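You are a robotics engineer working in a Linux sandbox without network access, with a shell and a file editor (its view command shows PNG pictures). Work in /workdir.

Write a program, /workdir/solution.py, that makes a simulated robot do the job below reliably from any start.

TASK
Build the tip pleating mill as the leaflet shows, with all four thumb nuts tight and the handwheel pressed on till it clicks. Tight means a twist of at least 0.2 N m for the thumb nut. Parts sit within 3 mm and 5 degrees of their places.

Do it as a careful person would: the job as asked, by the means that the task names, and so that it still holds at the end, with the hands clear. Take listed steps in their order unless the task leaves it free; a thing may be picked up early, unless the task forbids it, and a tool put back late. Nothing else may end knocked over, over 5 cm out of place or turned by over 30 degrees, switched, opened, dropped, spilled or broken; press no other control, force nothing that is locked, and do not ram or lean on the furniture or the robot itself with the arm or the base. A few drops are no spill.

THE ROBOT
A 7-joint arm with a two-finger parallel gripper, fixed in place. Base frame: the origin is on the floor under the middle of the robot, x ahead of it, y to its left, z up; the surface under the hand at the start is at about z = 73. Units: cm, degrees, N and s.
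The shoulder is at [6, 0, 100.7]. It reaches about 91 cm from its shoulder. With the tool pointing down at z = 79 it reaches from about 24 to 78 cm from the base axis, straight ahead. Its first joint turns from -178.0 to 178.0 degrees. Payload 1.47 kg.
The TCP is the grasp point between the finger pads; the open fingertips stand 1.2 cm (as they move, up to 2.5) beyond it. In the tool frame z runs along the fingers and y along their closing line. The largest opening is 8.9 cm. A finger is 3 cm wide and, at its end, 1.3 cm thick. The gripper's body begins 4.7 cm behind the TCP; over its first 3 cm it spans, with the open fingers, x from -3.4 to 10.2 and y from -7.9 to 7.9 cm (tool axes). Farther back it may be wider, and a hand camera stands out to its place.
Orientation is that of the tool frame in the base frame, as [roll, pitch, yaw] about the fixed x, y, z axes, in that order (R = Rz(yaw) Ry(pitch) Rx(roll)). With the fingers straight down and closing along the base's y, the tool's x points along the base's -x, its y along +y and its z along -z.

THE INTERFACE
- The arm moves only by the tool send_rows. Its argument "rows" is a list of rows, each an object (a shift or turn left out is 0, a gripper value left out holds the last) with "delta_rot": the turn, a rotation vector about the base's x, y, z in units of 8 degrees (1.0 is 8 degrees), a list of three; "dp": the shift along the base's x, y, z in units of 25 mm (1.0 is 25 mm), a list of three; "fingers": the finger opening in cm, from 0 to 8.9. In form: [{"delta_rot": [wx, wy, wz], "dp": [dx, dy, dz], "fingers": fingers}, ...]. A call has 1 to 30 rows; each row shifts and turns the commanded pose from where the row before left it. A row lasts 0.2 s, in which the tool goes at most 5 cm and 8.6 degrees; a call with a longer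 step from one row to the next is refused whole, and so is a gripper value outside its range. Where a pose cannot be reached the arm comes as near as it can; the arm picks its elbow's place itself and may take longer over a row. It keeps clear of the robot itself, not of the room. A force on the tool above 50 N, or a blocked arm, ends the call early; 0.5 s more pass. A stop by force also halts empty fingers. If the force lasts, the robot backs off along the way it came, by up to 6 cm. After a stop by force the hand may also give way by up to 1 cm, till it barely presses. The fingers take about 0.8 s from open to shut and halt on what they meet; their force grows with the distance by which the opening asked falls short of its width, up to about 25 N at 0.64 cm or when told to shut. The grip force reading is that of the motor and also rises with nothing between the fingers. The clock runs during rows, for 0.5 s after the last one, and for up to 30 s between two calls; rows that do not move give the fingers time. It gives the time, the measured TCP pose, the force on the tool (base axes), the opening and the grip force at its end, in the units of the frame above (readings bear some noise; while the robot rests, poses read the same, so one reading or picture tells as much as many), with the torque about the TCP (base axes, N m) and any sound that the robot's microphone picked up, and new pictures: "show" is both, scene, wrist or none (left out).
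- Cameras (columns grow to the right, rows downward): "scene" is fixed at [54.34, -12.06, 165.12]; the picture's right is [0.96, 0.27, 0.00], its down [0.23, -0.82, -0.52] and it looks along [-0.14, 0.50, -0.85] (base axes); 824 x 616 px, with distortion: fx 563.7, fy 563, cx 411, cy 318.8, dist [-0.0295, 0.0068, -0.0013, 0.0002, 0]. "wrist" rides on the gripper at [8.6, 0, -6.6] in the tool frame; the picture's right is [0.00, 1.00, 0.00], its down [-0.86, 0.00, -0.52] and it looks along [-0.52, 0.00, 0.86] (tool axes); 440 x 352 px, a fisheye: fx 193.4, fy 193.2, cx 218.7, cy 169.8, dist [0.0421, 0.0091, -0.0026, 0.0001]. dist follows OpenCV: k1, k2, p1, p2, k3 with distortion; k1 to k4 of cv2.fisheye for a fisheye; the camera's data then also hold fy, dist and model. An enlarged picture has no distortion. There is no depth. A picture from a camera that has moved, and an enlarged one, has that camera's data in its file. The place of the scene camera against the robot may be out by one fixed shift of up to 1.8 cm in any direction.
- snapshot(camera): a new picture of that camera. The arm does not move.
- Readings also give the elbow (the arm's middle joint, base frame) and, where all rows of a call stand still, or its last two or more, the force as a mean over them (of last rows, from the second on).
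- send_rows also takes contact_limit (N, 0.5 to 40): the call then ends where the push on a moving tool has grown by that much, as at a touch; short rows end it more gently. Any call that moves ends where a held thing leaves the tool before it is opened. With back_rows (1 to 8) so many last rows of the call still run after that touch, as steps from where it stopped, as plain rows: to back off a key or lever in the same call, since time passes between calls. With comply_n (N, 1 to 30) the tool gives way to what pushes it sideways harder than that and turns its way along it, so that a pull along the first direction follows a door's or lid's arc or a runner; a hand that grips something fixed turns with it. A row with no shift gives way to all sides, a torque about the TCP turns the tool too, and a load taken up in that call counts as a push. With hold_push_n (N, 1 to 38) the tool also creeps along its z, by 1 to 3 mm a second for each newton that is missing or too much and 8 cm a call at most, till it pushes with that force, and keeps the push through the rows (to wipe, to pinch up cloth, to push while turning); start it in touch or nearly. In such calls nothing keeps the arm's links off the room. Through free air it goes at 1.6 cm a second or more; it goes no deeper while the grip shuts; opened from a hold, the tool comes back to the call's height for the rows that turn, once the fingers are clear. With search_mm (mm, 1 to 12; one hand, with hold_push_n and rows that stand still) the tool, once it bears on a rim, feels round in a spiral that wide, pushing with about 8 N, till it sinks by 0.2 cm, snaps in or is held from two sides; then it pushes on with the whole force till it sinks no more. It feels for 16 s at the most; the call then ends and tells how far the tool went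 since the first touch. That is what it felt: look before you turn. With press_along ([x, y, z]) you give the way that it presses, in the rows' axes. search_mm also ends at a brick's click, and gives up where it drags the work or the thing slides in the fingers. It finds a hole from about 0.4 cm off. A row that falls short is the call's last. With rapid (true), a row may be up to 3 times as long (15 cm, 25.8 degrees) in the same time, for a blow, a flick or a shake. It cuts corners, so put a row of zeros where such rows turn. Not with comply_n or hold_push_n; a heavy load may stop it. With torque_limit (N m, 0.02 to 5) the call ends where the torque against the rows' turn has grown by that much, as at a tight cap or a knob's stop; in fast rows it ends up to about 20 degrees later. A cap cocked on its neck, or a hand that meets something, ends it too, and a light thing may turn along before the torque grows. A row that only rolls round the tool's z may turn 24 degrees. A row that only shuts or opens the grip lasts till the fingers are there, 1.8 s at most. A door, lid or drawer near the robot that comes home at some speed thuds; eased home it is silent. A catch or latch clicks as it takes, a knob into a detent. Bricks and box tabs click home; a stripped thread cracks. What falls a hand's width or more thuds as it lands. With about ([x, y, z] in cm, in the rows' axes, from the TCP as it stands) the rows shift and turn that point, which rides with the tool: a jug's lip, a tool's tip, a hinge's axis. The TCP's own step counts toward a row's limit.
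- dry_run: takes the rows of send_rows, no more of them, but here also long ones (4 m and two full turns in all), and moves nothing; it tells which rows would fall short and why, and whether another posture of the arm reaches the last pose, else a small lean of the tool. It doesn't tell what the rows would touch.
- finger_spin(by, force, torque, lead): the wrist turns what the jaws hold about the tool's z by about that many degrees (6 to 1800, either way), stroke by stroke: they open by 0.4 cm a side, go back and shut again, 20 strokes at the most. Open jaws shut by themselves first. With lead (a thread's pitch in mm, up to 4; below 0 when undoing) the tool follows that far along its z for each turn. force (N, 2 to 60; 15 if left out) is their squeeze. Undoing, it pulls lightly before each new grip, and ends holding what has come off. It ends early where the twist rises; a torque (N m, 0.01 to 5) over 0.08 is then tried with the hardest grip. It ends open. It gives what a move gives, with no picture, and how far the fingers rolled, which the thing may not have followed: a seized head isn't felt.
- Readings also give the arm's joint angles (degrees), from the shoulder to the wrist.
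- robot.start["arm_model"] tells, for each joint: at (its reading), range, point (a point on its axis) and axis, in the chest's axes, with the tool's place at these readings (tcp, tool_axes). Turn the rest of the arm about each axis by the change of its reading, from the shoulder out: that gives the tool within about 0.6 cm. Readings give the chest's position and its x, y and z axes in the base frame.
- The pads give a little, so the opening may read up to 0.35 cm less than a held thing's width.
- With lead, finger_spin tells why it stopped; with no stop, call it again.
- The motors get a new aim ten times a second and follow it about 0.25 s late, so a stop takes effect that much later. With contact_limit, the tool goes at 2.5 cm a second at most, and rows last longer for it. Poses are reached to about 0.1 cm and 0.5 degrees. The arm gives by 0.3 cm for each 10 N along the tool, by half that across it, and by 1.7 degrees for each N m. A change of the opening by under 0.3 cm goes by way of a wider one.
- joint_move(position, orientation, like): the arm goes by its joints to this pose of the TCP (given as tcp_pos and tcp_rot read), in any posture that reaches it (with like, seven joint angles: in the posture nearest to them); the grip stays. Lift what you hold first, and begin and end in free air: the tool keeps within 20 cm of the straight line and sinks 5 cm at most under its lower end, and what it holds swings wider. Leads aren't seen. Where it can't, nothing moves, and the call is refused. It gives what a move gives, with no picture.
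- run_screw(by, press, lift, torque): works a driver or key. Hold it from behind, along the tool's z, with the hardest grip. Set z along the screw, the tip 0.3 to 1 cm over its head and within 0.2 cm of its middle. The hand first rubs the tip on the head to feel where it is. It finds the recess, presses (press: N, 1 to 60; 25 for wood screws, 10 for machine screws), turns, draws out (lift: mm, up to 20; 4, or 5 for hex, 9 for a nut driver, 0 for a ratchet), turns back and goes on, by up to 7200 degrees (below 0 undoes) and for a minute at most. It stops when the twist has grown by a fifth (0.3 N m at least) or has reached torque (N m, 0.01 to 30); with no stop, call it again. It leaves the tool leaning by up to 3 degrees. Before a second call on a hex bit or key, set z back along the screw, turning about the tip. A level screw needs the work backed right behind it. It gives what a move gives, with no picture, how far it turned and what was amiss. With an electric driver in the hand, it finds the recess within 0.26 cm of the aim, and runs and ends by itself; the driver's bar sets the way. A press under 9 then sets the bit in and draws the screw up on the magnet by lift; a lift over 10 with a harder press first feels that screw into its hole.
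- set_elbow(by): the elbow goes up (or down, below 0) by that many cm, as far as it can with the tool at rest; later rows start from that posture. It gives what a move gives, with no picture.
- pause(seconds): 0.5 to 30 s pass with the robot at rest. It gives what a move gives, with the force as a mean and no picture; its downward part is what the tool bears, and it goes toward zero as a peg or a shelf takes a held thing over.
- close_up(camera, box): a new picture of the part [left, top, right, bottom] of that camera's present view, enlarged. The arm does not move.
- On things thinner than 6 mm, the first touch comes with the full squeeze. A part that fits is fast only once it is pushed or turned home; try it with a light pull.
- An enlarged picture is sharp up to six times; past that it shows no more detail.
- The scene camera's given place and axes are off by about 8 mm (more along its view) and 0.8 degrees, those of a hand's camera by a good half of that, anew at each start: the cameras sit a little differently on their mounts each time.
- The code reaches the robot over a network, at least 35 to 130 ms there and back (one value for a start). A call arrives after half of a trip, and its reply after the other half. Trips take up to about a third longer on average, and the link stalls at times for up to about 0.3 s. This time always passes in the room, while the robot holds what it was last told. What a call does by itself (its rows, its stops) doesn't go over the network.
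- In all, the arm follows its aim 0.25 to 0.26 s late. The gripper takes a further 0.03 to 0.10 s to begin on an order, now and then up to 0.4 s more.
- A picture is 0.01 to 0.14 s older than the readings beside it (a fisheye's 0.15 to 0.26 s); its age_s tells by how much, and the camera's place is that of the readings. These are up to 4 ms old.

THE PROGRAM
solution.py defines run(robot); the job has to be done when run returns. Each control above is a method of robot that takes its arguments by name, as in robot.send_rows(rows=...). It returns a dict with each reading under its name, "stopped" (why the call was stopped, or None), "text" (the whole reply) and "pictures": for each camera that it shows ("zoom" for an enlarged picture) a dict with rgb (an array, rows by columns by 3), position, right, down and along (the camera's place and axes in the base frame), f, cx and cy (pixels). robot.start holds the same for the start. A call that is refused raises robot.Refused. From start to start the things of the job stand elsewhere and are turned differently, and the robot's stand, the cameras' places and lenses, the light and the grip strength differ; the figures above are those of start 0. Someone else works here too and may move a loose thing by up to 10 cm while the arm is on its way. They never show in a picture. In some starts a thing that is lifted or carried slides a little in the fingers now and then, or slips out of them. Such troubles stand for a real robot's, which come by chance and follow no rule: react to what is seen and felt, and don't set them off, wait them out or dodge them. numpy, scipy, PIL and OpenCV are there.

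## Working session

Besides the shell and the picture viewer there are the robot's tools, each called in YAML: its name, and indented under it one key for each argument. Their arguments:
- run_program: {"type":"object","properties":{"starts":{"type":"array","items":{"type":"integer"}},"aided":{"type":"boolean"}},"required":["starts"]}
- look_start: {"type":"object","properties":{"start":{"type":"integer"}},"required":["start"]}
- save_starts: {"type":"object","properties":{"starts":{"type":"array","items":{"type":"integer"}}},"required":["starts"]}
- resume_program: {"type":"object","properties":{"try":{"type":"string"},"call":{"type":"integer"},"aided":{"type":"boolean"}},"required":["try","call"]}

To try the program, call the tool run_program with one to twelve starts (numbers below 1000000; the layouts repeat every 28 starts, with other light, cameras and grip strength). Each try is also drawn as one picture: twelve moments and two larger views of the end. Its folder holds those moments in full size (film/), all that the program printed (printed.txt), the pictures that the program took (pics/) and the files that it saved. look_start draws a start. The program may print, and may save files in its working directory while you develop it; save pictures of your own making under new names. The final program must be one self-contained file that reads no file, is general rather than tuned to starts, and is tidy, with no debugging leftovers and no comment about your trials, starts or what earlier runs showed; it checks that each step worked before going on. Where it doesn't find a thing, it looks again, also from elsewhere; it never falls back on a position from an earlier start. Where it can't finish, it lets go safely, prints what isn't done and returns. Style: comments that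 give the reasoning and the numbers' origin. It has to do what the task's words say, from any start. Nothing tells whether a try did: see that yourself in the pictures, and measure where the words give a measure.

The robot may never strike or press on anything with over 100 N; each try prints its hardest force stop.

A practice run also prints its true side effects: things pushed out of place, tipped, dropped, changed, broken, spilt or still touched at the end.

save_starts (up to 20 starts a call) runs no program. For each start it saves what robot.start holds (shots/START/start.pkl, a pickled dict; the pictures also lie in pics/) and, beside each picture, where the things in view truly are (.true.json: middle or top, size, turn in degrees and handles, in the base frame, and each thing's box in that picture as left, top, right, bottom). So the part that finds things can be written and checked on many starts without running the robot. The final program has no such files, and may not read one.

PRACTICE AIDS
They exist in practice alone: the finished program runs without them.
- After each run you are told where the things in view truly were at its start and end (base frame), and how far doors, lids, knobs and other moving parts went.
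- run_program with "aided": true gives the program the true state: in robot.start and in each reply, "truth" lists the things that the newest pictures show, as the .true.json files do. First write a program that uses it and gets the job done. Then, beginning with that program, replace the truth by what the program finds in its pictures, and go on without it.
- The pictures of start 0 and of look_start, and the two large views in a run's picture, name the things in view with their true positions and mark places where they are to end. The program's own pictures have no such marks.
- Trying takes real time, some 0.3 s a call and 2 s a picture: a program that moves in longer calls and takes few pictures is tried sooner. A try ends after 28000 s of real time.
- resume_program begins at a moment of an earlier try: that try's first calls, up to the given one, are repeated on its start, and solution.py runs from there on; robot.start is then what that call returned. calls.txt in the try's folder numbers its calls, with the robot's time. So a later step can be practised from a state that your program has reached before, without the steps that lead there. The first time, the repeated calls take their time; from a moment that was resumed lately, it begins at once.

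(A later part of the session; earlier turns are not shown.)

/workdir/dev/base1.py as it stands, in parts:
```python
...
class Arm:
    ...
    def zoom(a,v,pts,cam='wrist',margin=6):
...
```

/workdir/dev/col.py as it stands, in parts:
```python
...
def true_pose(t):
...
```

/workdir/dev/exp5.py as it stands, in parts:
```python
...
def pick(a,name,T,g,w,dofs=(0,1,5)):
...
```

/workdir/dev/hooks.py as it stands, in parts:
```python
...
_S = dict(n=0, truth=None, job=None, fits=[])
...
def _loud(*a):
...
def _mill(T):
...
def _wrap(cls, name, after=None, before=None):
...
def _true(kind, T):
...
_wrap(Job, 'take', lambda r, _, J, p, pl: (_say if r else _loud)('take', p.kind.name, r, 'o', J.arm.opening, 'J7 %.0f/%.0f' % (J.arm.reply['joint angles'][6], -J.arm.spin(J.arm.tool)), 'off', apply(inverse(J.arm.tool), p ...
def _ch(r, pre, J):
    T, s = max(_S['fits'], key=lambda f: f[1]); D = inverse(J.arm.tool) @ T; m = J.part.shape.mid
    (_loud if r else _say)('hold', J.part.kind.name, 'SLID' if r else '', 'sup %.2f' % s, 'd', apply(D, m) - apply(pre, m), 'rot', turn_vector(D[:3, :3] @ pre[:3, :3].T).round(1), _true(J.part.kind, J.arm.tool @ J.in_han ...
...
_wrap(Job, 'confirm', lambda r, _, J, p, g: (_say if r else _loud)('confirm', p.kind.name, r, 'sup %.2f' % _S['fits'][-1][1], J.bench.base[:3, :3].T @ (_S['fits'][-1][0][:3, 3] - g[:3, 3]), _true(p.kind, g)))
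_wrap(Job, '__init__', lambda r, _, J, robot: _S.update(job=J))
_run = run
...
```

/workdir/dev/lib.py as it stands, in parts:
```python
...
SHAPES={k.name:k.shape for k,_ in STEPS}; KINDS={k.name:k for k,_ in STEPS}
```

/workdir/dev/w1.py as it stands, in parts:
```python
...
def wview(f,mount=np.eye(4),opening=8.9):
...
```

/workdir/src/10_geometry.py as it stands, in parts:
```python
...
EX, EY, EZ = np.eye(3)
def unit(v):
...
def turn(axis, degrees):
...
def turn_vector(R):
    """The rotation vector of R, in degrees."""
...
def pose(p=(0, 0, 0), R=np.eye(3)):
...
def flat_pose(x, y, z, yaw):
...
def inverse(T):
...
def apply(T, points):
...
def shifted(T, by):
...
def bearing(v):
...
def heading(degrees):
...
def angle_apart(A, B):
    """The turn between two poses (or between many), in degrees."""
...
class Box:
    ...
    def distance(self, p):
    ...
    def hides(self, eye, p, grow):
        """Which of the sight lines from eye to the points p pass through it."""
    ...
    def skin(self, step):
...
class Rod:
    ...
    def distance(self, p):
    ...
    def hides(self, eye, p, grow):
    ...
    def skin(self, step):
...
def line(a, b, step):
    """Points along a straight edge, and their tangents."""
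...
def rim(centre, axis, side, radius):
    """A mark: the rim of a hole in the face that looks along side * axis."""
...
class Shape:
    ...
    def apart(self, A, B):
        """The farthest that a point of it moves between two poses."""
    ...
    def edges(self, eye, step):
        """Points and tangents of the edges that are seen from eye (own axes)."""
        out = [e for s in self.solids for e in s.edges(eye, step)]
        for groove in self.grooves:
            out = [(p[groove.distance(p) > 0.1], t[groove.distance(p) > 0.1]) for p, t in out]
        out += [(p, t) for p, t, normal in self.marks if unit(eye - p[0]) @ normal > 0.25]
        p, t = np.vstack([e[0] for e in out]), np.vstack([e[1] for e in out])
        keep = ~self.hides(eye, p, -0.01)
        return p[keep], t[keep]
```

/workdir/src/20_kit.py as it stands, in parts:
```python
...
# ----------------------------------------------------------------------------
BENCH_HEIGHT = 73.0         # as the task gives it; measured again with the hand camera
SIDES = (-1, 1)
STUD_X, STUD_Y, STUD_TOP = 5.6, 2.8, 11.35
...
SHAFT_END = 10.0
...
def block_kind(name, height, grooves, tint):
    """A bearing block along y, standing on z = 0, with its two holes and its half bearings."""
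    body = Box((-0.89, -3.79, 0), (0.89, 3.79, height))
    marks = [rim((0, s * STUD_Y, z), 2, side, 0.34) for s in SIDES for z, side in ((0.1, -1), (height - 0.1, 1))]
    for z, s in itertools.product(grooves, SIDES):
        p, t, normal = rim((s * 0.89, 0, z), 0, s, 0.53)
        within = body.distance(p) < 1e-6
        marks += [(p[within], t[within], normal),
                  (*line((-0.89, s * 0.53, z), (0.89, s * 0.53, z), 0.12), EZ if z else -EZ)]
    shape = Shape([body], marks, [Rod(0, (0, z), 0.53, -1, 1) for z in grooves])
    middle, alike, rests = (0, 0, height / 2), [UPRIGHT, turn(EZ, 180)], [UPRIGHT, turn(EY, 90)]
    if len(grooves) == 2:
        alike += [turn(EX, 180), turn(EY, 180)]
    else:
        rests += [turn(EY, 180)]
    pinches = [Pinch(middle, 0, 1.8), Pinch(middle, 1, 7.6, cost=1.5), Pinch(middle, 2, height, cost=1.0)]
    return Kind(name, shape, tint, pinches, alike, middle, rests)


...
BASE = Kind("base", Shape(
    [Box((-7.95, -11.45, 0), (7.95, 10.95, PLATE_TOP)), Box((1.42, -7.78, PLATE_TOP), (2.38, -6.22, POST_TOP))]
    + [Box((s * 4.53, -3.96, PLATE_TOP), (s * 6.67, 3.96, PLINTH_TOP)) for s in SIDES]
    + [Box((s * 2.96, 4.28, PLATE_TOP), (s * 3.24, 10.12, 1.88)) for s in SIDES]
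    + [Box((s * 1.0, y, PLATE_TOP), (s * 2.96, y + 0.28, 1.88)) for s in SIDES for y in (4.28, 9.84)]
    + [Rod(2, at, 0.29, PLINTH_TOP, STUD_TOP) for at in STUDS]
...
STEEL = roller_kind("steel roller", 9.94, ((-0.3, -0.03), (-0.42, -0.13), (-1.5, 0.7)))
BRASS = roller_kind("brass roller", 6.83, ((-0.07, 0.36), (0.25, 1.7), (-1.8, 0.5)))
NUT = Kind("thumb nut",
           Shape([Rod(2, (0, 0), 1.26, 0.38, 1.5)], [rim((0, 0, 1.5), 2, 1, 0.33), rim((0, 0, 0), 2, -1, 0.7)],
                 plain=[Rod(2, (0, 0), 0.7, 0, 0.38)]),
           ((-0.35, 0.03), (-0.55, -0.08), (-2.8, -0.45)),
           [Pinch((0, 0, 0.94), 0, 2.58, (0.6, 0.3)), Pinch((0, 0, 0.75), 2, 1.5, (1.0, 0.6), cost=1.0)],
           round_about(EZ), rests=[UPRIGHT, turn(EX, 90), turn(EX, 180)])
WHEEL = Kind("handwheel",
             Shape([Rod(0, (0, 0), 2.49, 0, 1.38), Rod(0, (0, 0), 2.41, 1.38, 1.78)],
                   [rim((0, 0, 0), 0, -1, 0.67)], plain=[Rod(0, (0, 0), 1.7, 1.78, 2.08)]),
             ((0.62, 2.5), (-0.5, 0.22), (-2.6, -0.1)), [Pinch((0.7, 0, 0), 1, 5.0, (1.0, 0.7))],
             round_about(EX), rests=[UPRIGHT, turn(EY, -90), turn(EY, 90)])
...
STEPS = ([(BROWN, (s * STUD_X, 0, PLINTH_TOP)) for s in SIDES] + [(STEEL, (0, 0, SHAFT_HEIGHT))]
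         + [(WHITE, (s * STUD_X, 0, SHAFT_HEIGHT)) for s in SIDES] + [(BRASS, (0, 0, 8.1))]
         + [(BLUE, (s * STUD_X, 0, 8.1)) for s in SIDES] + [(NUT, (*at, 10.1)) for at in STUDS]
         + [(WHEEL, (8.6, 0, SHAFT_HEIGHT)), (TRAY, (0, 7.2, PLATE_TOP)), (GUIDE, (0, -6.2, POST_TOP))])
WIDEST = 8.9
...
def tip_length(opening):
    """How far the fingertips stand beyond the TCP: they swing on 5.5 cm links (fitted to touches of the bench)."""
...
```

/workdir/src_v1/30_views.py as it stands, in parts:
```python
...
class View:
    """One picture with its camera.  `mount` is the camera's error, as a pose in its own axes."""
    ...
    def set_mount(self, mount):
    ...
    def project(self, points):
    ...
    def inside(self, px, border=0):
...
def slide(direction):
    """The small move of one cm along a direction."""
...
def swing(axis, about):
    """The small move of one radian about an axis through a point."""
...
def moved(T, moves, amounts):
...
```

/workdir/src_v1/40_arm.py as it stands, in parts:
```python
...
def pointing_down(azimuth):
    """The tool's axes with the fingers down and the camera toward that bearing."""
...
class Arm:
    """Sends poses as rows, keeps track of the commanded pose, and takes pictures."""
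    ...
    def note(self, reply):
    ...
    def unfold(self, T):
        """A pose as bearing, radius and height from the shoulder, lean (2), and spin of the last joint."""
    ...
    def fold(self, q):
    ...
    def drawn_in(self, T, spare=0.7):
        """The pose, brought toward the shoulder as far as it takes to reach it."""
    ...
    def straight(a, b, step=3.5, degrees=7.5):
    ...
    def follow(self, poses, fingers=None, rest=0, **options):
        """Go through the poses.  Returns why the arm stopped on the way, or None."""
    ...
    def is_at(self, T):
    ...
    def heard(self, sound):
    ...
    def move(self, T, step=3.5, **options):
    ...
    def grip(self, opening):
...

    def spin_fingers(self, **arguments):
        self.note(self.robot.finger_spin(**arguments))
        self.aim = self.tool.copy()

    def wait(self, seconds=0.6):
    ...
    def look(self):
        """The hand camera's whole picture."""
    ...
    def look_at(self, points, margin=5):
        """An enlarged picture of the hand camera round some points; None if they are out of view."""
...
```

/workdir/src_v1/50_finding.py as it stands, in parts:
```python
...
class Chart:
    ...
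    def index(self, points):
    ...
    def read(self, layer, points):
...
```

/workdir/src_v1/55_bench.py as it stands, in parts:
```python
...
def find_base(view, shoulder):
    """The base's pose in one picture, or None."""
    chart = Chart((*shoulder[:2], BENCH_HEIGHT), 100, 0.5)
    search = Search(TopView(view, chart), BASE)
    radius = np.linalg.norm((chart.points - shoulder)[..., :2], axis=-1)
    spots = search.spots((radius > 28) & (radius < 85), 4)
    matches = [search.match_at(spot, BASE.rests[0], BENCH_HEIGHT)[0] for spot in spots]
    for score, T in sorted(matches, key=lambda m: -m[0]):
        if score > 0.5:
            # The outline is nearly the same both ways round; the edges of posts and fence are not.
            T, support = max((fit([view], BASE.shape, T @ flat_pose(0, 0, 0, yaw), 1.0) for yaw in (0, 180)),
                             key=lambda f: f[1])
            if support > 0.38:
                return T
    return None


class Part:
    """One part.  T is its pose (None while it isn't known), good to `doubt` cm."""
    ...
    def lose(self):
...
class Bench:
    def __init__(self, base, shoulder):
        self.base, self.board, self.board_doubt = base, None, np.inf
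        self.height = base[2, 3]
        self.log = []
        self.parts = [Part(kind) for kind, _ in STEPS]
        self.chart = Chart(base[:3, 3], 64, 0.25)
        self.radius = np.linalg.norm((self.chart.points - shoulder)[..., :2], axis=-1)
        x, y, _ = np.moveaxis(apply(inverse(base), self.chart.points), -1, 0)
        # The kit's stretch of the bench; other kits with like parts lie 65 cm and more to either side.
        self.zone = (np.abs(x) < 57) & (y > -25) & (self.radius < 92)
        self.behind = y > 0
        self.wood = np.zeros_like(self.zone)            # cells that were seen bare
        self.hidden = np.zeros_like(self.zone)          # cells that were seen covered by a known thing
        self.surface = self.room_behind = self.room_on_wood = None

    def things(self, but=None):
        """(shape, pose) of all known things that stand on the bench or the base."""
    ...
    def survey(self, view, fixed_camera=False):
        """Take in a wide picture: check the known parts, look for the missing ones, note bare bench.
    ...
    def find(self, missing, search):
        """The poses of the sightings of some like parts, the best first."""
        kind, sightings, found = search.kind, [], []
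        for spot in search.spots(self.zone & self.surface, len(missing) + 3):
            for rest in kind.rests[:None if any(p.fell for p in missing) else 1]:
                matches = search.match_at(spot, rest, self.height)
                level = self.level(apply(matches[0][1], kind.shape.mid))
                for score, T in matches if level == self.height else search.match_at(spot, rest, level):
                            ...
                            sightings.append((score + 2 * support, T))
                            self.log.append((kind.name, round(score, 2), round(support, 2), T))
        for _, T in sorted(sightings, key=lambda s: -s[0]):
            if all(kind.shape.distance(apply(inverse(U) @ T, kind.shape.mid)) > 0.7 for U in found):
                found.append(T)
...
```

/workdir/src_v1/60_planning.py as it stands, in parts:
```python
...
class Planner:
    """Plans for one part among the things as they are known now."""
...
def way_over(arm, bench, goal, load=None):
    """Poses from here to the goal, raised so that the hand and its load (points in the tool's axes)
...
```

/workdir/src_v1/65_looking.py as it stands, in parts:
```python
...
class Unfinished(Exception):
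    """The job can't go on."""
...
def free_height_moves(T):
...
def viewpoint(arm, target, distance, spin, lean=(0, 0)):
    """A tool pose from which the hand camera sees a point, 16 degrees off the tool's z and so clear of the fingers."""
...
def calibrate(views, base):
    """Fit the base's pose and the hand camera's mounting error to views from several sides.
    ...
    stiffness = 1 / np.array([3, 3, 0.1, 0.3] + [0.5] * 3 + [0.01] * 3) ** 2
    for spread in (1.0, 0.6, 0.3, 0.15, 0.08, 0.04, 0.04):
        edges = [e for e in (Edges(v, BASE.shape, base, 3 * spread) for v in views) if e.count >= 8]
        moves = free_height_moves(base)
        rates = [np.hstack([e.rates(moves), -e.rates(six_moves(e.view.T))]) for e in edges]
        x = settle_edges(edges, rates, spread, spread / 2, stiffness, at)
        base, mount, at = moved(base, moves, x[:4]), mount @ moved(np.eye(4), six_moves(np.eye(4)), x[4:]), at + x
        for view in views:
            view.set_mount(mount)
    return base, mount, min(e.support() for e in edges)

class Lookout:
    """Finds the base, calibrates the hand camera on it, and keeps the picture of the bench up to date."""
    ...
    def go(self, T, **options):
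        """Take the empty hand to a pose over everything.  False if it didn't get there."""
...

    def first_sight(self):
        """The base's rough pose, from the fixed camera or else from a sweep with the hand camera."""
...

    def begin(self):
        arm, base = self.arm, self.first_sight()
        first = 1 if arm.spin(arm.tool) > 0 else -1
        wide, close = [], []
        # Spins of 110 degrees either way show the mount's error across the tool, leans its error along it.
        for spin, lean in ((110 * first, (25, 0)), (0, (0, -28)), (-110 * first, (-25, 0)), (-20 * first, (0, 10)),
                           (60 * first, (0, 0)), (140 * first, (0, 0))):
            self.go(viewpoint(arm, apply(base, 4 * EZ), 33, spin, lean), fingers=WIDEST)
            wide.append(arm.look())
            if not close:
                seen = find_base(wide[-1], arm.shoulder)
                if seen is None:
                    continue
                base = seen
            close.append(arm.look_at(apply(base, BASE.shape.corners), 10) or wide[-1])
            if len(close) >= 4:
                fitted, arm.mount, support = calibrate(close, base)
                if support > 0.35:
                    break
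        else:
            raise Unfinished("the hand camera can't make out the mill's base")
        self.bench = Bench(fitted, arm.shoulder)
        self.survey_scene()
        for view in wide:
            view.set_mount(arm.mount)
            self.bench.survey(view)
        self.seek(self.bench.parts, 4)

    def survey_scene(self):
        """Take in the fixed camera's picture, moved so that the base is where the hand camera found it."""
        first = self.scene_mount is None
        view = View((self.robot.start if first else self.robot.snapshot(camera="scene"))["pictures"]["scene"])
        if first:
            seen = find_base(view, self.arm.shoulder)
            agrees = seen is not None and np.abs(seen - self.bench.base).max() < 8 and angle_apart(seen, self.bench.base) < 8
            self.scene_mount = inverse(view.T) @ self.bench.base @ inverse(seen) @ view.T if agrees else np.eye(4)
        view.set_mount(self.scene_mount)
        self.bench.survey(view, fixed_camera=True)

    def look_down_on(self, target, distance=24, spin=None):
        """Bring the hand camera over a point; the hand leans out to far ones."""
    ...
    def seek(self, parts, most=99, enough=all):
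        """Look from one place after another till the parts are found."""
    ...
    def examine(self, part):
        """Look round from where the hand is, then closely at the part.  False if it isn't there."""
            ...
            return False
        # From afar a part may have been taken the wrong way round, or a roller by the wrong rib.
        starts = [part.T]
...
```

View /workdir/pics/m.png

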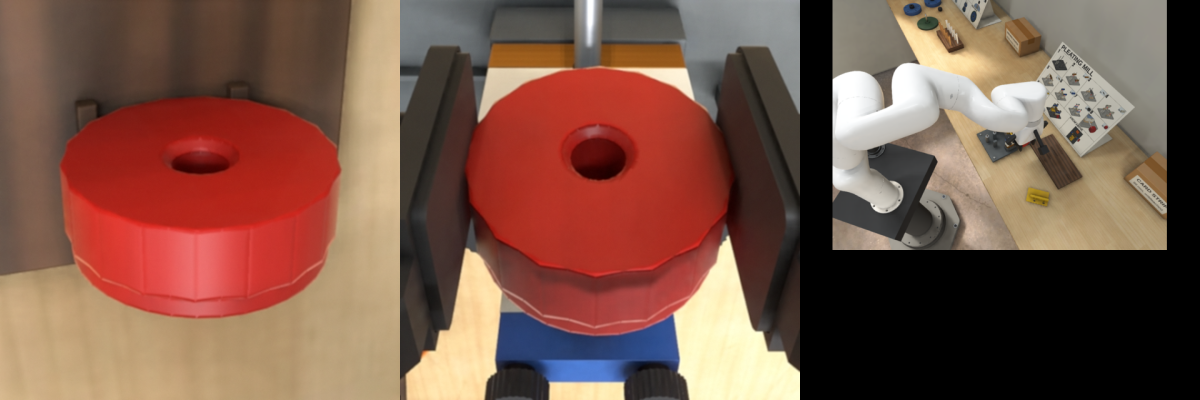

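```bash
cd /workdir && python - <<'E'
def sub(f,a,b):
    s=open(f).read(); assert s.count(a)==1,(f,a,s.count(a)); open(f,'w').write(s.replace(a,b))
g='src/10_geometry.py'
sub(g,'''        out += [(p, t) for p, t, normal in self.marks if unit(eye - p[0]) @ normal > 0.25]
        p, t = np.vstack([e[0] for e in out]), np.vstack([e[1] for e in out])
        keep = ~self.hides(eye, p, -0.01)
''','''        marks = [mark for mark in self.marks if unit(eye - mark[0][0]) @ mark[2] > 0.25]
        p, t = (np.vstack([e[k] for e in out + marks]) for k in (0, 1))
        # A mark may lie a little under its face, which then must not hide it.
        keep = ~self.hides(eye, np.vstack([e[0] for e in out] + [m[0] + 0.15 * m[2] for m in marks]), -0.01)
''')
k='src/20_kit.py'
sub(k,'''[rim((0, s * STUD_Y, z), 2, side, 0.34) for s in SIDES for z, side in ((0.1, -1), (height - 0.1, 1))]''',
 '''[rim((0, s * STUD_Y, z), 2, side, 0.34) for s in SIDES for z, side in ((0.12, -1), (height - 0.12, 1))]''')
sub(k,"BENCH_HEIGHT = 73.0         # as the task gives it; measured again with the hand camera","BENCH_HEIGHT = 73.0         # as the task gives it; checked with the hand camera")
b='src/55_bench.py'
sub(b,"if support > 0.38:","if support > 0.3:")
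sub(b,"        self.log = []\n","")
sub(b,"                            self.log.append((kind.name, round(score, 2), round(support, 2), T))\n","")
a='src/40_arm.py'
sub(a,'''    def spin_fingers(self''','''    def feel_for_hole(self, way, force):
        """Bear along a way and feel round for 0.4 cm till the held thing sinks in."""
        self.note(self.robot.send_rows(rows=[{}] * 5, hold_push_n=force, search_mm=4, press_along=way.tolist()))
        # The arm has given way to the force that is left: 0.03 cm a newton along the tool, half of it across.
        R = self.tool[:3, :3]
        self.aim = shifted(self.tool, -R @ ([0.015, 0.015, 0.03] * (self.force @ R)))

    def spin_fingers(self''')
l='src/65_looking.py'
s=open(l).read()
i=s.index("    def first_sight(self):"); j=s.index("    def survey_scene(self):")
s=s[:i]+'''    def begin(self):
        for base in self.sightings_of_base():
            if base is not None and self.measure_base(base):
                self.seek(self.bench.parts, 4)
                return
        raise Unfinished("the mill's base is not to be made out")

    def sightings_of_base(self):
        """Rough poses of the base: from the fixed camera, then from a sweep with the hand camera."""
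        arm = self.arm
        start = bearing(arm.tool[:3, 3] - arm.shoulder)
        yield find_base(View(self.robot.start["pictures"]["scene"]), arm.shoulder)
        for offset in (0, -35, 35, -70, 70, -105):
            target = (arm.shoulder + 52 * heading(start + offset)) * [1, 1, 0] + BENCH_HEIGHT * EZ
            self.go(viewpoint(arm, target, 45, 90), fingers=WIDEST)
            yield find_base(arm.look(), arm.shoulder)

    def measure_base(self, base):
        """Look at the base from several sides, and take in the bench round it.  False if it isn't there."""
        arm, wide, close = self.arm, [], []
        first = 1 if arm.spin(arm.tool) > 0 else -1
        # Spins of 110 degrees either way show the mount's error across the tool, leans its error along it.
        for spin, lean in ((110 * first, (25, 0)), (0, (0, -28)), (-110 * first, (-25, 0)), (-20 * first, (0, 10)),
                           (60 * first, (0, 0)), (140 * first, (0, 0))):
            self.go(viewpoint(arm, apply(base, 4 * EZ), 33, spin, lean), fingers=WIDEST)
            wide.append(arm.look())
            seen = None if close else find_base(wide[-1], arm.shoulder)
            base = base if seen is None else seen
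            close.append(arm.look_at(apply(base, BASE.shape.corners), 15) or wide[-1])
            if len(close) >= 4:
                fitted, mount, support = max((calibrate(close, base @ flat_pose(0, 0, 0, yaw)) for yaw in (0, 180)),
                                             key=lambda c: c[2])
                if support > 0.35:
                    break
        else:
            return False
        # The chamfers make the base look 0.1 cm lower than it is, so the task's figure stands if it is near.
        if abs(fitted[2, 3] - BENCH_HEIGHT) < 0.35:
            fitted[2, 3] = BENCH_HEIGHT
        arm.mount, self.bench = mount, Bench(fitted, arm.shoulder)
        self.survey_scene()
        for view in wide:
            view.set_mount(mount)
            self.bench.survey(view)
        return True

'''+s[j:]
s=s.replace('''    for spread in (1.0, 0.6, 0.3, 0.15, 0.08, 0.04, 0.04):
        edges =''','''    for spread in (1.0, 0.6, 0.3, 0.15, 0.08, 0.04, 0.04):
        for view in views:
            view.set_mount(mount)
        edges =''').replace('''        for view in views:
            view.set_mount(mount)
    return base, mount''','''    return base, mount''').replace('''        moves = free_height_moves(base)
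        rates''','''        if len(edges) < 3:
            return base, mount, 0.0
        moves = free_height_moves(base)
        rates''')
i=s.index("        # From afar a part may have been")
s=s[:i]+'''        moves = flat_moves if bench.level(part.middle) == bench.height else free_height_moves
        T, support = max((fit([view], part.shape, T, 0.3, moves, screens=bench.things(part))
                          for T in self.lookalikes(part)), key=lambda f: f[1])
        if support < 0.25:
            part.lose()
            part.fell = True
            return False
        part.T, part.doubt = T, 0.03
        return True

    def lookalikes(self, part):
        """The poses that a part's own may have been mistaken for from afar: the other way round,
        off by a rib or a rim, or on another side if it fell."""
        kind, shape, poses = part.kind, part.shape, [part.T]
        yaw = bearing(part.T[:3, np.abs(part.T[2, :3]).argmin()])
        for rest, quarter in itertools.product(kind.rests[:None if part.fell else 1], range(4)):
            height = self.bench.level(part.middle) + apply(rest, shape.mid)[2]
            T = pose((*part.middle[:2], height), turn(EZ, yaw + 90 * quarter) @ rest[:3, :3]) @ pose(-shape.mid)
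            overlaps = shape.distance(apply(inverse(part.T) @ T, shape.corners)).mean() < 1.2
            if overlaps and all(angle_apart(T, U @ kind.alike).min() > 20 for U in poses):
                poses.append(T)
        offsets = {STEEL: (0, -0.5, 0.5, -1, 1), BRASS: (0, -0.5, 0.5, -1, 1), WHEEL: (0, -0.5, 0.5)}.get(kind, (0,))
        return [T @ pose(x * EX) for T in poses for x in offsets if not x or abs(T[2, 0]) < 0.5]
'''
open(l,'w').write(s)
E
cat > src/70_job.py <<'E'


# ----------------------------------------------------------------------------
# The job
# ----------------------------------------------------------------------------
class Slipped(Exception):
    """The part has left the fingers."""


class Job:
    TOUCH = 5.0             # N; the force reading's noise is 0.5 N
    TWIST = 0.3             # N m; the task asks for 0.2 at least
    SEATED = 0.3            # cm; a part that has missed its seat stays 0.5 cm short or more
    THREAD = 0.55           # cm; a loose nut rests this far above its block

    def __init__(self, robot):
        self.robot, self.arm = robot, Arm(robot)
        self.lookout = Lookout(self.arm)
        self.bench = None
        self.part = self.width = None       # the held part and its width between the pads
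        self.in_hand = self.bias = None     # its pose in the tool's axes; what a picture's fit is off by
        self.steps_done = 0

    def run(self):
        self.lookout.begin()
        self.bench = self.lookout.bench
        for kind, at in STEPS:
            self.install(kind, self.bench.base @ pose(at))
            self.steps_done += 1

    def install(self, kind, goal):
        """Bring one part of a kind to its place, whatever comes between."""
        for _ in range(12):
            part = self.choose(kind, goal)
            plan = self.approach(part, goal)
            try:
                if plan is None or not self.take(part, plan):
                    continue
                if not plan.final:
                    self.put_down(plan.goal)
                    part.set_aside += 1
                elif not self.put_in(plan.goal):
                    self.put_down(part.T)
                elif self.finish(part, plan.goal):
                    return
            except Slipped:
                self.after_slip()
        raise Unfinished(f"a {kind.name} would not go into its place")

    def choose(self, kind, goal):
        """Of the parts of a kind that are left, the one that was already handled, else the nearest."""
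        left = [p for p in self.bench.parts if p.kind is kind and not p.placed]
        if any(p.T is None for p in left):
            self.lookout.seek(left, 3)
            self.lookout.seek(left, enough=any)
        left = [p for p in left if p.T is not None]
        if not left:
            raise Unfinished(f"a {kind.name} is not to be found")
        return min(left, key=lambda p: (not (p.fell or p.set_aside), np.linalg.norm(p.middle - goal[:3, 3])))

    # ---- taking a part up

    def approach(self, part, goal):
        """Hover 7 cm short of a grasp that was planned on a fresh, close look.  None if the part has gone."""
        arm = self.arm
        plan = Planner(arm, self.bench, part).plan(goal)
        for _ in range(3):
            if plan is None:
                # Seen from nearer by, there may be a way after all.
                self.lookout.look_down_on(part.middle)
            else:
                hover = arm.drawn_in(plan.pick @ pose(-7 * EZ), 0.3)
                if not self.lookout.go(hover, fingers=min(plan.width + PICK_PLAY, WIDEST)):
                    return None
            if not self.lookout.examine(part):
                return None
            old, plan = plan, Planner(arm, self.bench, part).plan(goal)
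            if old and plan and old.width == plan.width and angle_apart(old.pick, plan.pick) < 20 \
                    and np.linalg.norm(old.pick[:3, 3] - plan.pick[:3, 3]) < 2.5:
                return plan
        return None

    def take(self, part, plan):
        """Grip the part and lift it by 2 cm.  False, with the hand drawn back, if that didn't work."""
        arm = self.arm
        hover = arm.drawn_in(plan.pick @ pose(-6.5 * EZ), 0.3)
        way_in = [arm.drawn_in(T, 0.2) for T in arm.straight(hover, plan.pick, 0.5)]
        arm.follow(arm.straight(arm.aim, hover) + way_in, rest=1, contact_limit=self.TOUCH)
        # The pads give, so the opening reads up to 0.35 cm short.
        if arm.is_at(plan.pick) and -0.4 < arm.grip(0) - plan.width < 0.3:
            middle = apply(inverse(arm.tool), plan.pick[:3, 3])
            # The fingers centre the part and square it up; along their pads it stays where it was.
            self.in_hand = pose(middle * [1, 0, 1]) @ inverse(plan.pick) @ part.T
            self.part, self.width, part.held = part, plan.width, True
            self.note_hold()
            # The heaviest part weighs 4 N; what takes 15 N to lift is caught on something.
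            if not self.move_held(arm.straight(arm.aim, arm.drawn_in(shifted(arm.aim, 2 * EZ), 0.2), 0.5), contact_limit=15):
                return True
            self.part, part.held = None, False
        arm.grip(min(plan.width + PICK_PLAY, WIDEST))
        arm.move(hover)
        part.doubt = 1.0
        return False

    # ---- carrying it

    def seen_in_hand(self, expected):
        """The held part's pose in the tool's axes as a picture shows it; None if it can't be made out."""
        arm, shape = self.arm, self.part.shape
        view = arm.look_at(apply(arm.tool @ expected, shape.corners), 15)
        if view is None:
            return None
        tool = view.tool
        slides, pivot = [slide(tool[:3, i]) for i in range(3)], swing(tool[:3, 1], apply(tool, (0, 0, 1.5)))
        near = fit([view], shape, tool @ expected, 0.15, lambda _: slides)
        down = unit(-EZ + tool[2, 1] * tool[:3, 1])      # the way that its weight draws it between the pads
        starts = [shifted(moved(tool @ expected, [pivot], [np.radians(a)]), d * down)
                  for d in (0, 0.4, 0.8, 1.2) for a in (0, -7, 7, -15, 15)] + [pose(x * tool[:3, 0]) @ tool @ expected for x in (-0.6, 0.6)]
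        far = max((fit([view], shape, T, 0.25, lambda _: slides + [pivot]) for T in starts), key=lambda f: f[1])
        # More freedom always fits a little better; only a clear gain counts.
        T, support = far if far[1] > near[1] + 0.04 else near
        return inverse(tool) @ T if support > 0.3 else None

    def note_hold(self):
        """Take a picture's fit of the fresh grip as the mark for later ones.  One picture tells a thing's
        distance only to 0.2 cm, so a smaller difference is the fit's; a larger one is the part's."""
        seen = self.seen_in_hand(self.in_hand)
        if seen is not None and self.part.shape.apart(seen, self.in_hand) > 0.35:
            self.in_hand = seen
        self.bias = np.eye(4) if seen is None else inverse(self.in_hand) @ seen

    def check_hold(self):
        """Look whether the part has slid in the fingers, and go on from where it is now."""
        seen = self.seen_in_hand(self.in_hand @ self.bias)
        if seen is not None and self.part.shape.apart(seen, self.in_hand @ self.bias) > 0.17:
            self.in_hand = seen @ inverse(self.bias)

    def move_held(self, poses, **options):
        stopped = self.arm.follow(poses, **options)
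        self.feel_grip()
        return stopped

    def feel_grip(self):
        if self.arm.opening < self.width - 0.45:
            raise Slipped

    def tool_for(self, T):
        """The tool's pose that gives the held part the pose T."""
        return T @ inverse(self.in_hand)

    def bring(self, T, step=3.5, **options):
        """Take the held part straight to a pose.  Returns why the arm stopped on the way, or None."""
        return self.move_held(self.arm.straight(self.arm.aim, self.tool_for(T), step), **options)

    def carry(self, T):
        """Take the held part to a pose over everything, and see how it lies in the fingers there."""
        arm, load = self.arm, apply(self.in_hand, self.part.shape.skin(1.0))
        self.move_held(way_over(arm, self.bench, arm.drawn_in(self.tool_for(T), 0.3), load), rest=2)
        self.check_hold()

    def let_go(self):
        """Open a little, and note where the part was left."""
        arm, part = self.arm, self.part
        part.T, part.doubt, part.held, self.part = arm.tool @ self.in_hand, 0.3, False, None
        arm.grip(min(self.width + RELEASE_PLAY, WIDEST))

    def draw_back(self):
        arm = self.arm
        arm.follow([arm.drawn_in(T, 0.2) for T in arm.straight(arm.aim, arm.aim @ pose(-7 * EZ), 1.5)], rest=2)

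    def after_slip(self):
        part, self.part = self.part, None
        part.T = self.arm.tool @ self.in_hand
        part.lose()
        part.last_seen[2], part.fell, part.set_aside = self.bench.height, True, 0

    def put_down(self, T):
        """Set the held part on the bench at a pose, to be taken up anew."""
        part = self.part
        self.carry(shifted(T, 2.5 * EZ))
        self.bring(shifted(T, 1.5 * EZ))
        self.bring(shifted(T, -0.5 * EZ), 0.25, contact_limit=self.TOUCH)
        self.let_go()
        part.T[2] = T[2]
        self.draw_back()

    # ---- putting it in

    def put_in(self, goal):
        """Fit the held part at its goal.  False, with the part lifted out again, if it won't go."""
        kind, mill = self.part.kind, self.bench.base
        over_studs = self.bench.height + STUD_TOP + 1.0 - apply(goal, kind.shape.corners)[:, 2].min()
        # The handwheel comes down 0.8 cm off the shaft's end, wherever the roller's play has left that.
        outward = mill[:3, 0] * (SHAFT_END + 1.0 - apply(inverse(mill), goal[:3, 3])[0]) * (kind is WHEEL)
        entry = shifted(goal, over_studs * EZ + outward)
        self.carry(entry)
        for _ in range(3):
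            self.bring(entry, rest=1)
            if kind is WHEEL:
                seated = self.press_on(goal, outward)
            else:
                seated = self.push(shifted(goal, self.THREAD * EZ * (kind is NUT)))
            if seated:
                return True
            self.move_held(self.arm.straight(self.arm.aim, shifted(self.arm.aim, (entry - self.arm.aim @ self.in_hand)[2, 3] * EZ), 1.0),
                           rest=2, contact_limit=20)
            self.check_hold()
        return False

    def short_of(self, T, way):
        return (self.tool_for(T)[:3, 3] - self.arm.tool[:3, 3]) @ way

    def push(self, T):
        """Lower the part till it bears at the pose T.  False if it stays higher.

        The holes have 0.05 cm of play, about what the arm and the camera are good for.  Where the part
        rubs on a stud, the hand yields to the sideways force; where it stands on a rim, it feels for the hole.
        """
        arm, short, felt = self.arm, np.inf, False
        for force in (6, 8, 11, 14, 17, 20):
            before = short
            self.bring(shifted(T, -0.25 * EZ), 0.3, contact_limit=force)
            short = self.short_of(T, -EZ)
            if short < 0.15:
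                break
            if short < before - 0.1:
                arm.wait()
                T = shifted(T, 0.015 * arm.force * [1, 1, 0])
            elif short < self.SEATED or felt:
                break
            else:
                arm.feel_for_hole(-EZ, 8)
                self.feel_grip()
                T, felt = shifted(T, (arm.tool - self.tool_for(T))[:3, 3] * [1, 1, 0]), True
        return short < self.SEATED

    def press_on(self, goal, outward):
        """Lower the handwheel beside the shaft and press it on till it clicks."""
        arm, way = self.arm, -unit(outward)
        if self.bring(shifted(goal, outward), 0.5, rest=2, contact_limit=self.TOUCH):
            return False
        clicked = False
        for force in (6, 12, 18, 25):
            self.bring(shifted(goal, way * (0.3 + force / 20)), 0.2, contact_limit=force)
            clicked = arm.heard("snap") or arm.heard("click")
            if not clicked and self.short_of(goal, way) > 0.9:
                arm.feel_for_hole(way, 8)
                self.feel_grip()
                clicked = arm.heard("snap") or arm.heard("click")
                off = (arm.tool - self.tool_for(goal))[:3, 3]
                goal = shifted(goal, off - (off @ way) * way)
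            if clicked or self.short_of(goal, way) > 0.9:
                break
        # The press has pushed the roller to the end of its play; it is brought back to the middle.
        self.bring(goal if clicked else shifted(goal, outward), 0.1 if clicked else 0.4, rest=1, contact_limit=self.TOUCH if clicked else 15)
        return clicked

    def finish(self, part, goal):
        """Leave the part in its place, a nut run down tight, and look at it.  False if it has to be done again."""
        self.let_go()
        fast = part.kind is not NUT or self.tighten(goal)
        self.draw_back()
        part.T = goal
        part.placed = self.lookout.confirm(part) and fast
        return part.placed

    def tighten(self, goal):
        """Run the nut down till the twist rises.  Before each spell the open hand is set upright over the stud."""
        arm = self.arm
        lowest = goal[2, 3] + 0.3 + tip_length(self.width)      # the fingertips keep 0.3 cm off the block
        height = lowest + self.THREAD
        for _ in range(7):
            arm.move(pose((*goal[:2, 3], max(height, lowest)), pointing_down(bearing(arm.tool[:3, 0]))), 0.2, rest=1)
            arm.spin_fingers(by=720, force=15, torque=self.TWIST, lead=1.0)       # the thread's pitch is 1 mm
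            height = arm.tool[2, 3]
            if "torque asked" in (arm.reply["stopped"] or ""):
                return True
            if arm.reply["stopped"]:
                arm.grip(self.width + RELEASE_PLAY)
        return False

    def withdraw(self):
        """Set down what is still held, and take the hand well clear of everything."""
        arm = self.arm
        if self.part:
            with contextlib.suppress(Slipped):
                self.put_down(self.part.T)
        q = arm.unfold(arm.aim)
        arm.move(arm.drawn_in(shifted(arm.aim, max(0, BENCH_HEIGHT + 30 - arm.aim[2, 3]) * EZ)), contact_limit=15)
        arm.follow(arm.line(arm.aim, arm.fold([q[0], 36, 8, 0, 0, np.clip(q[5], -90, 90)])))


def run(robot):
    job = Job(robot)
    try:
        job.run()
    except (Unfinished, robot.Refused) as reason:
        print(f"Not done: {reason}. Still to fit:", ", ".join(kind.name for kind, _ in STEPS[job.steps_done:]))
    job.withdraw()
E
sed -i '1i import contextlib' src/10_geometry.py
cat >> src/65_looking.py <<'E'

    def confirm(self, part):
        """Look whether a part that was just let go has stayed at its pose; if not, note where it is."""
        arm, bench, goal, views = self.arm, self.bench, part.T, []
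        for _ in range(2):
            if views:
                self.look_down_on(part.middle, 20, -np.sign(arm.spin(arm.tool)) * 60)
            views.append(arm.look_at(apply(goal, part.shape.corners), 12))
            T, support = fit(views, part.shape, goal, 0.2, free_height_moves, screens=bench.things(part))
            if support > 0.35 and part.shape.apart(T, goal) < 0.3:
                return True
        if support > 0.35:
            part.T = T
        else:
            part.lose()
            part.fell = True
        return False
E
python - <<'E'
s=open('/workdir/dev/hooks.py').read()
i=s.index("def _ch(r"); j=s.index("_wrap(Job, '__init__'")
s=s[:i]+'''def _sih(r, pre, J, exp):
    m = J.part.shape.mid; f = _S['fits']; far = max(f[1:], key=lambda f: f[1]) if len(f) > 1 else (None, 0)
    _S['sih'] = 'sup %.2f/%.2f' % (f[0][1] if f else 0, far[1]) + ('' if r is None else ' d %s rot %.1f' % (apply(r, m) - apply(exp, m), turn_vector(r[:3, :3] @ exp[:3, :3].T)[1]))
    if r is None: _loud('HOLD UNSEEN', J.part.kind.name, _S['sih'])
_wrap(Job, 'seen_in_hand', _sih, lambda *a: _S['fits'].clear())
def _ch(name):
    def f(r, pre, J):
        slid = J.in_hand is not pre
        (_loud if slid else _say)(name, J.part.kind.name, 'SLID' if slid else '', _S['sih'], _true(J.part.kind, J.arm.tool @ J.in_hand))
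    return f
_wrap(Job, 'check_hold', _ch('hold'), lambda J: J.in_hand)
_wrap(Job, 'note_hold', _ch('grip'), lambda J: J.in_hand)
_wrap(Job, 'push', lambda r, _, J, T: (_say if r else _loud)('push', J.part.kind.name, r, 'short %.2f' % J.short_of(T, -EZ), 'F', J.arm.force))
_wrap(Job, 'press_on', lambda r, _, J, *a: (_say if r else _loud)('press', r, _mill(J.arm.tool @ J.in_hand)))
_wrap(Job, 'tighten', lambda r, _, J, g: r or _loud('NOT TIGHT'))
_wrap(Arm, 'feel_for_hole', lambda r, _, A, *a: _loud('felt', _S['job'].part.kind.name, [l[-22:] for l in A.reply['text'].split('\\n') if 'since' in l], (A.reply['stopped'] or '')[:40]))
_wrap(Job, 'after_slip', None, lambda J: _loud('SLIP', J.part.kind.name, _mill(J.arm.tool), 'o', J.arm.opening))
_wrap(Lookout, 'confirm', lambda r, g, L, p: (_say if r and len(_S['fits']) == 1 else _loud)('confirm', p.kind.name, r, len(_S['fits']), 'sup %.2f' % _S['fits'][-1][1], L.bench.base[:3, :3].T @ (_S['fits'][-1][0][:3, 3] - g[:3, 3]), _true(p.kind, g)), lambda L, p: (_S['fits'].clear(), p.T)[1])
'''+s[j:]
s=s.replace("[-14:]","[-8:]").replace("l[:170]","l[:120]")
open('/workdir/dev/hooks.py','w').write(s)
E
sh build.sh && python - <<'E'
import sys; sys.path.insert(0,'/workdir/dev')
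from w1 import *
import time
mount=pose([-0.38,0.46,0.29],Rotation.from_rotvec([0.1,0.15,-0.39],degrees=True).as_matrix())
th=json.load(open('/workdir/shots/0/pics/000_scene.true.json'))['things']
exec(open('/workdir/dev/col.py').read().split("def sil")[0].split('\n',1)[1])
P=[true_pose(t) for t in th]; P=[p for p in P if p[1] is not None]
seen=set()
class B: 
    def level(s,p): return 73.0+(.75 if p[0]>62 and p[1]>25 else 0)
L=Lookout.__new__(Lookout); L.bench=B()
for f in sorted(glob.glob('/workdir/runs/011_start0/pics/*zoom.png'))[4:]:
    v=wview(f,mount,3.1)
    for k,(n,T) in enumerate(P):
        px=v.project(apply(T,SHAPES[n].corners))
        if k not in seen and v.inside(px).all() and np.ptp(px,axis=0).max()>0.4*max(v.width,v.height):
            seen.add(k); p=Part(KINDS[n]); p.T=shifted(T,[.2,.1,0]); 
            for p.fell in (False,True):
                t=time.time(); r=[fit([v],p.shape,S,.3) for S in L.lookalikes(p)]
                print(f[-12:],n,len(r),[round(x[1],2) for x in r],T[:3,3]-max(r,key=lambda x:x[1])[0][:3,3],'%.1fs'%(time.time()-t))
E
```

```text
021_zoom.png brown block 1 [0.69] [-0.036 -0.098  0.   ] 0.0s
021_zoom.png brown block 4 [0.69, 0.35, 0.35, 0.66] [-0.036 -0.098  0.   ] 0.1s
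067_zoom.png brown block 1 [0.72] [ 0.043 -0.128  0.   ] 0.0s
067_zoom.png brown block 4 [0.72, 0.33, 0.38, 0.64] [ 0.043 -0.128  0.   ] 0.1s
103_zoom.png steel roller 10 [0.56, 0.56, 0.56, 0.26, 0.26, 0.27, 0.26, 0.26, 0.24, 0.24] [ 0.001 -0.12   0.   ] 0.2s
103_zoom.png steel roller 10 [0.56, 0.56, 0.56, 0.26, 0.26, 0.27, 0.26, 0.26, 0.24, 0.24] [ 0.001 -0.12   0.   ] 0.2s
103_zoom.png brass roller 5 [0.46, 0.46, 0.39, 0.29, 0.33] [ 0.011 -0.124  0.   ] 0.1s
103_zoom.png brass roller 5 [0.46, 0.46, 0.39, 0.29, 0.33] [ 0.011 -0.124  0.   ] 0.1s
120_zoom.png white block 1 [0.72] [-0.008 -0.02   0.   ] 0.0s
120_zoom.png white block 2 [0.72, 0.19] [-0.008 -0.02   0.   ] 0.0s
135_zoom.png white block 1 [0.7] [0.037 0.    0.   ] 0.0s
135_zoom.png white block 2 [0.7, 0.31] [0.037 0.    0.   ] 0.0s
189_zoom.png blue block 1 [0.78] [ 0.008 -0.014  0.   ] 0.0s
189_zoom.png blue block 4 [0.78, 0.43, 0.41, 0.66] [ 0.008 -0.014  0.   ] 0.1s
206_zoom.png blue block 1 [0.74] [ 0.039 -0.056  0.   ] 0.0s
206_zoom.png blue block 4 [0.74, 0.42, 0.43, 0.62] [ 0.039 -0.056  0.   ] 0.1s
220_zoom.png thumb nut 1 [0.66] [ 0.011 -0.019  0.   ] 0.0s
220_zoom.png thumb nut 6 [0.66, 0.29, 0.26, 0.22, 0.25, 0.31] [ 0.011 -0.019  0.   ] 0.1s
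259_zoom.png thumb nut 1 [0.68] [ 0.076 -0.04   0.   ] 0.0s
259_zoom.png thumb nut 6 [0.68, 0.29, 0.24, 0.24, 0.26, 0.32] [ 0.076 -0.04   0.   ] 0.1s
281_zoom.png thumb nut 1 [0.67] [ 0.087 -0.089  0.   ] 0.0s
281_zoom.png thumb nut 6 [0.67, 0.24, 0.32, 0.29, 0.23, 0.32] [ 0.087 -0.089  0.   ] 0.1s
322_zoom.png thumb nut 1 [0.67] [ 0.034 -0.047  0.   ] 0.0s
322_zoom.png thumb nut 6 [0.67, 0.22, 0.24, 0.25, 0.28, 0.33] [ 0.034 -0.047  0.   ] 0.1s
343_zoom.png handwheel 12 [0.6, 0.6, 0.6, 0.11, 0.12, 0.15, 0.39, 0.35, 0.39, 0.15, 0.15, 0.12] [ 0.046 -0.023  0.   ] 0.2s
343_zoom.png handwheel 14 [0.6, 0.6, 0.6, 0.11, 0.12, 0.15, 0.39, 0.35, 0.39, 0.15, 0.15, 0.12, 0.24, 0.21] [ 0.046 -0.023  0.   ] 0.3s
```

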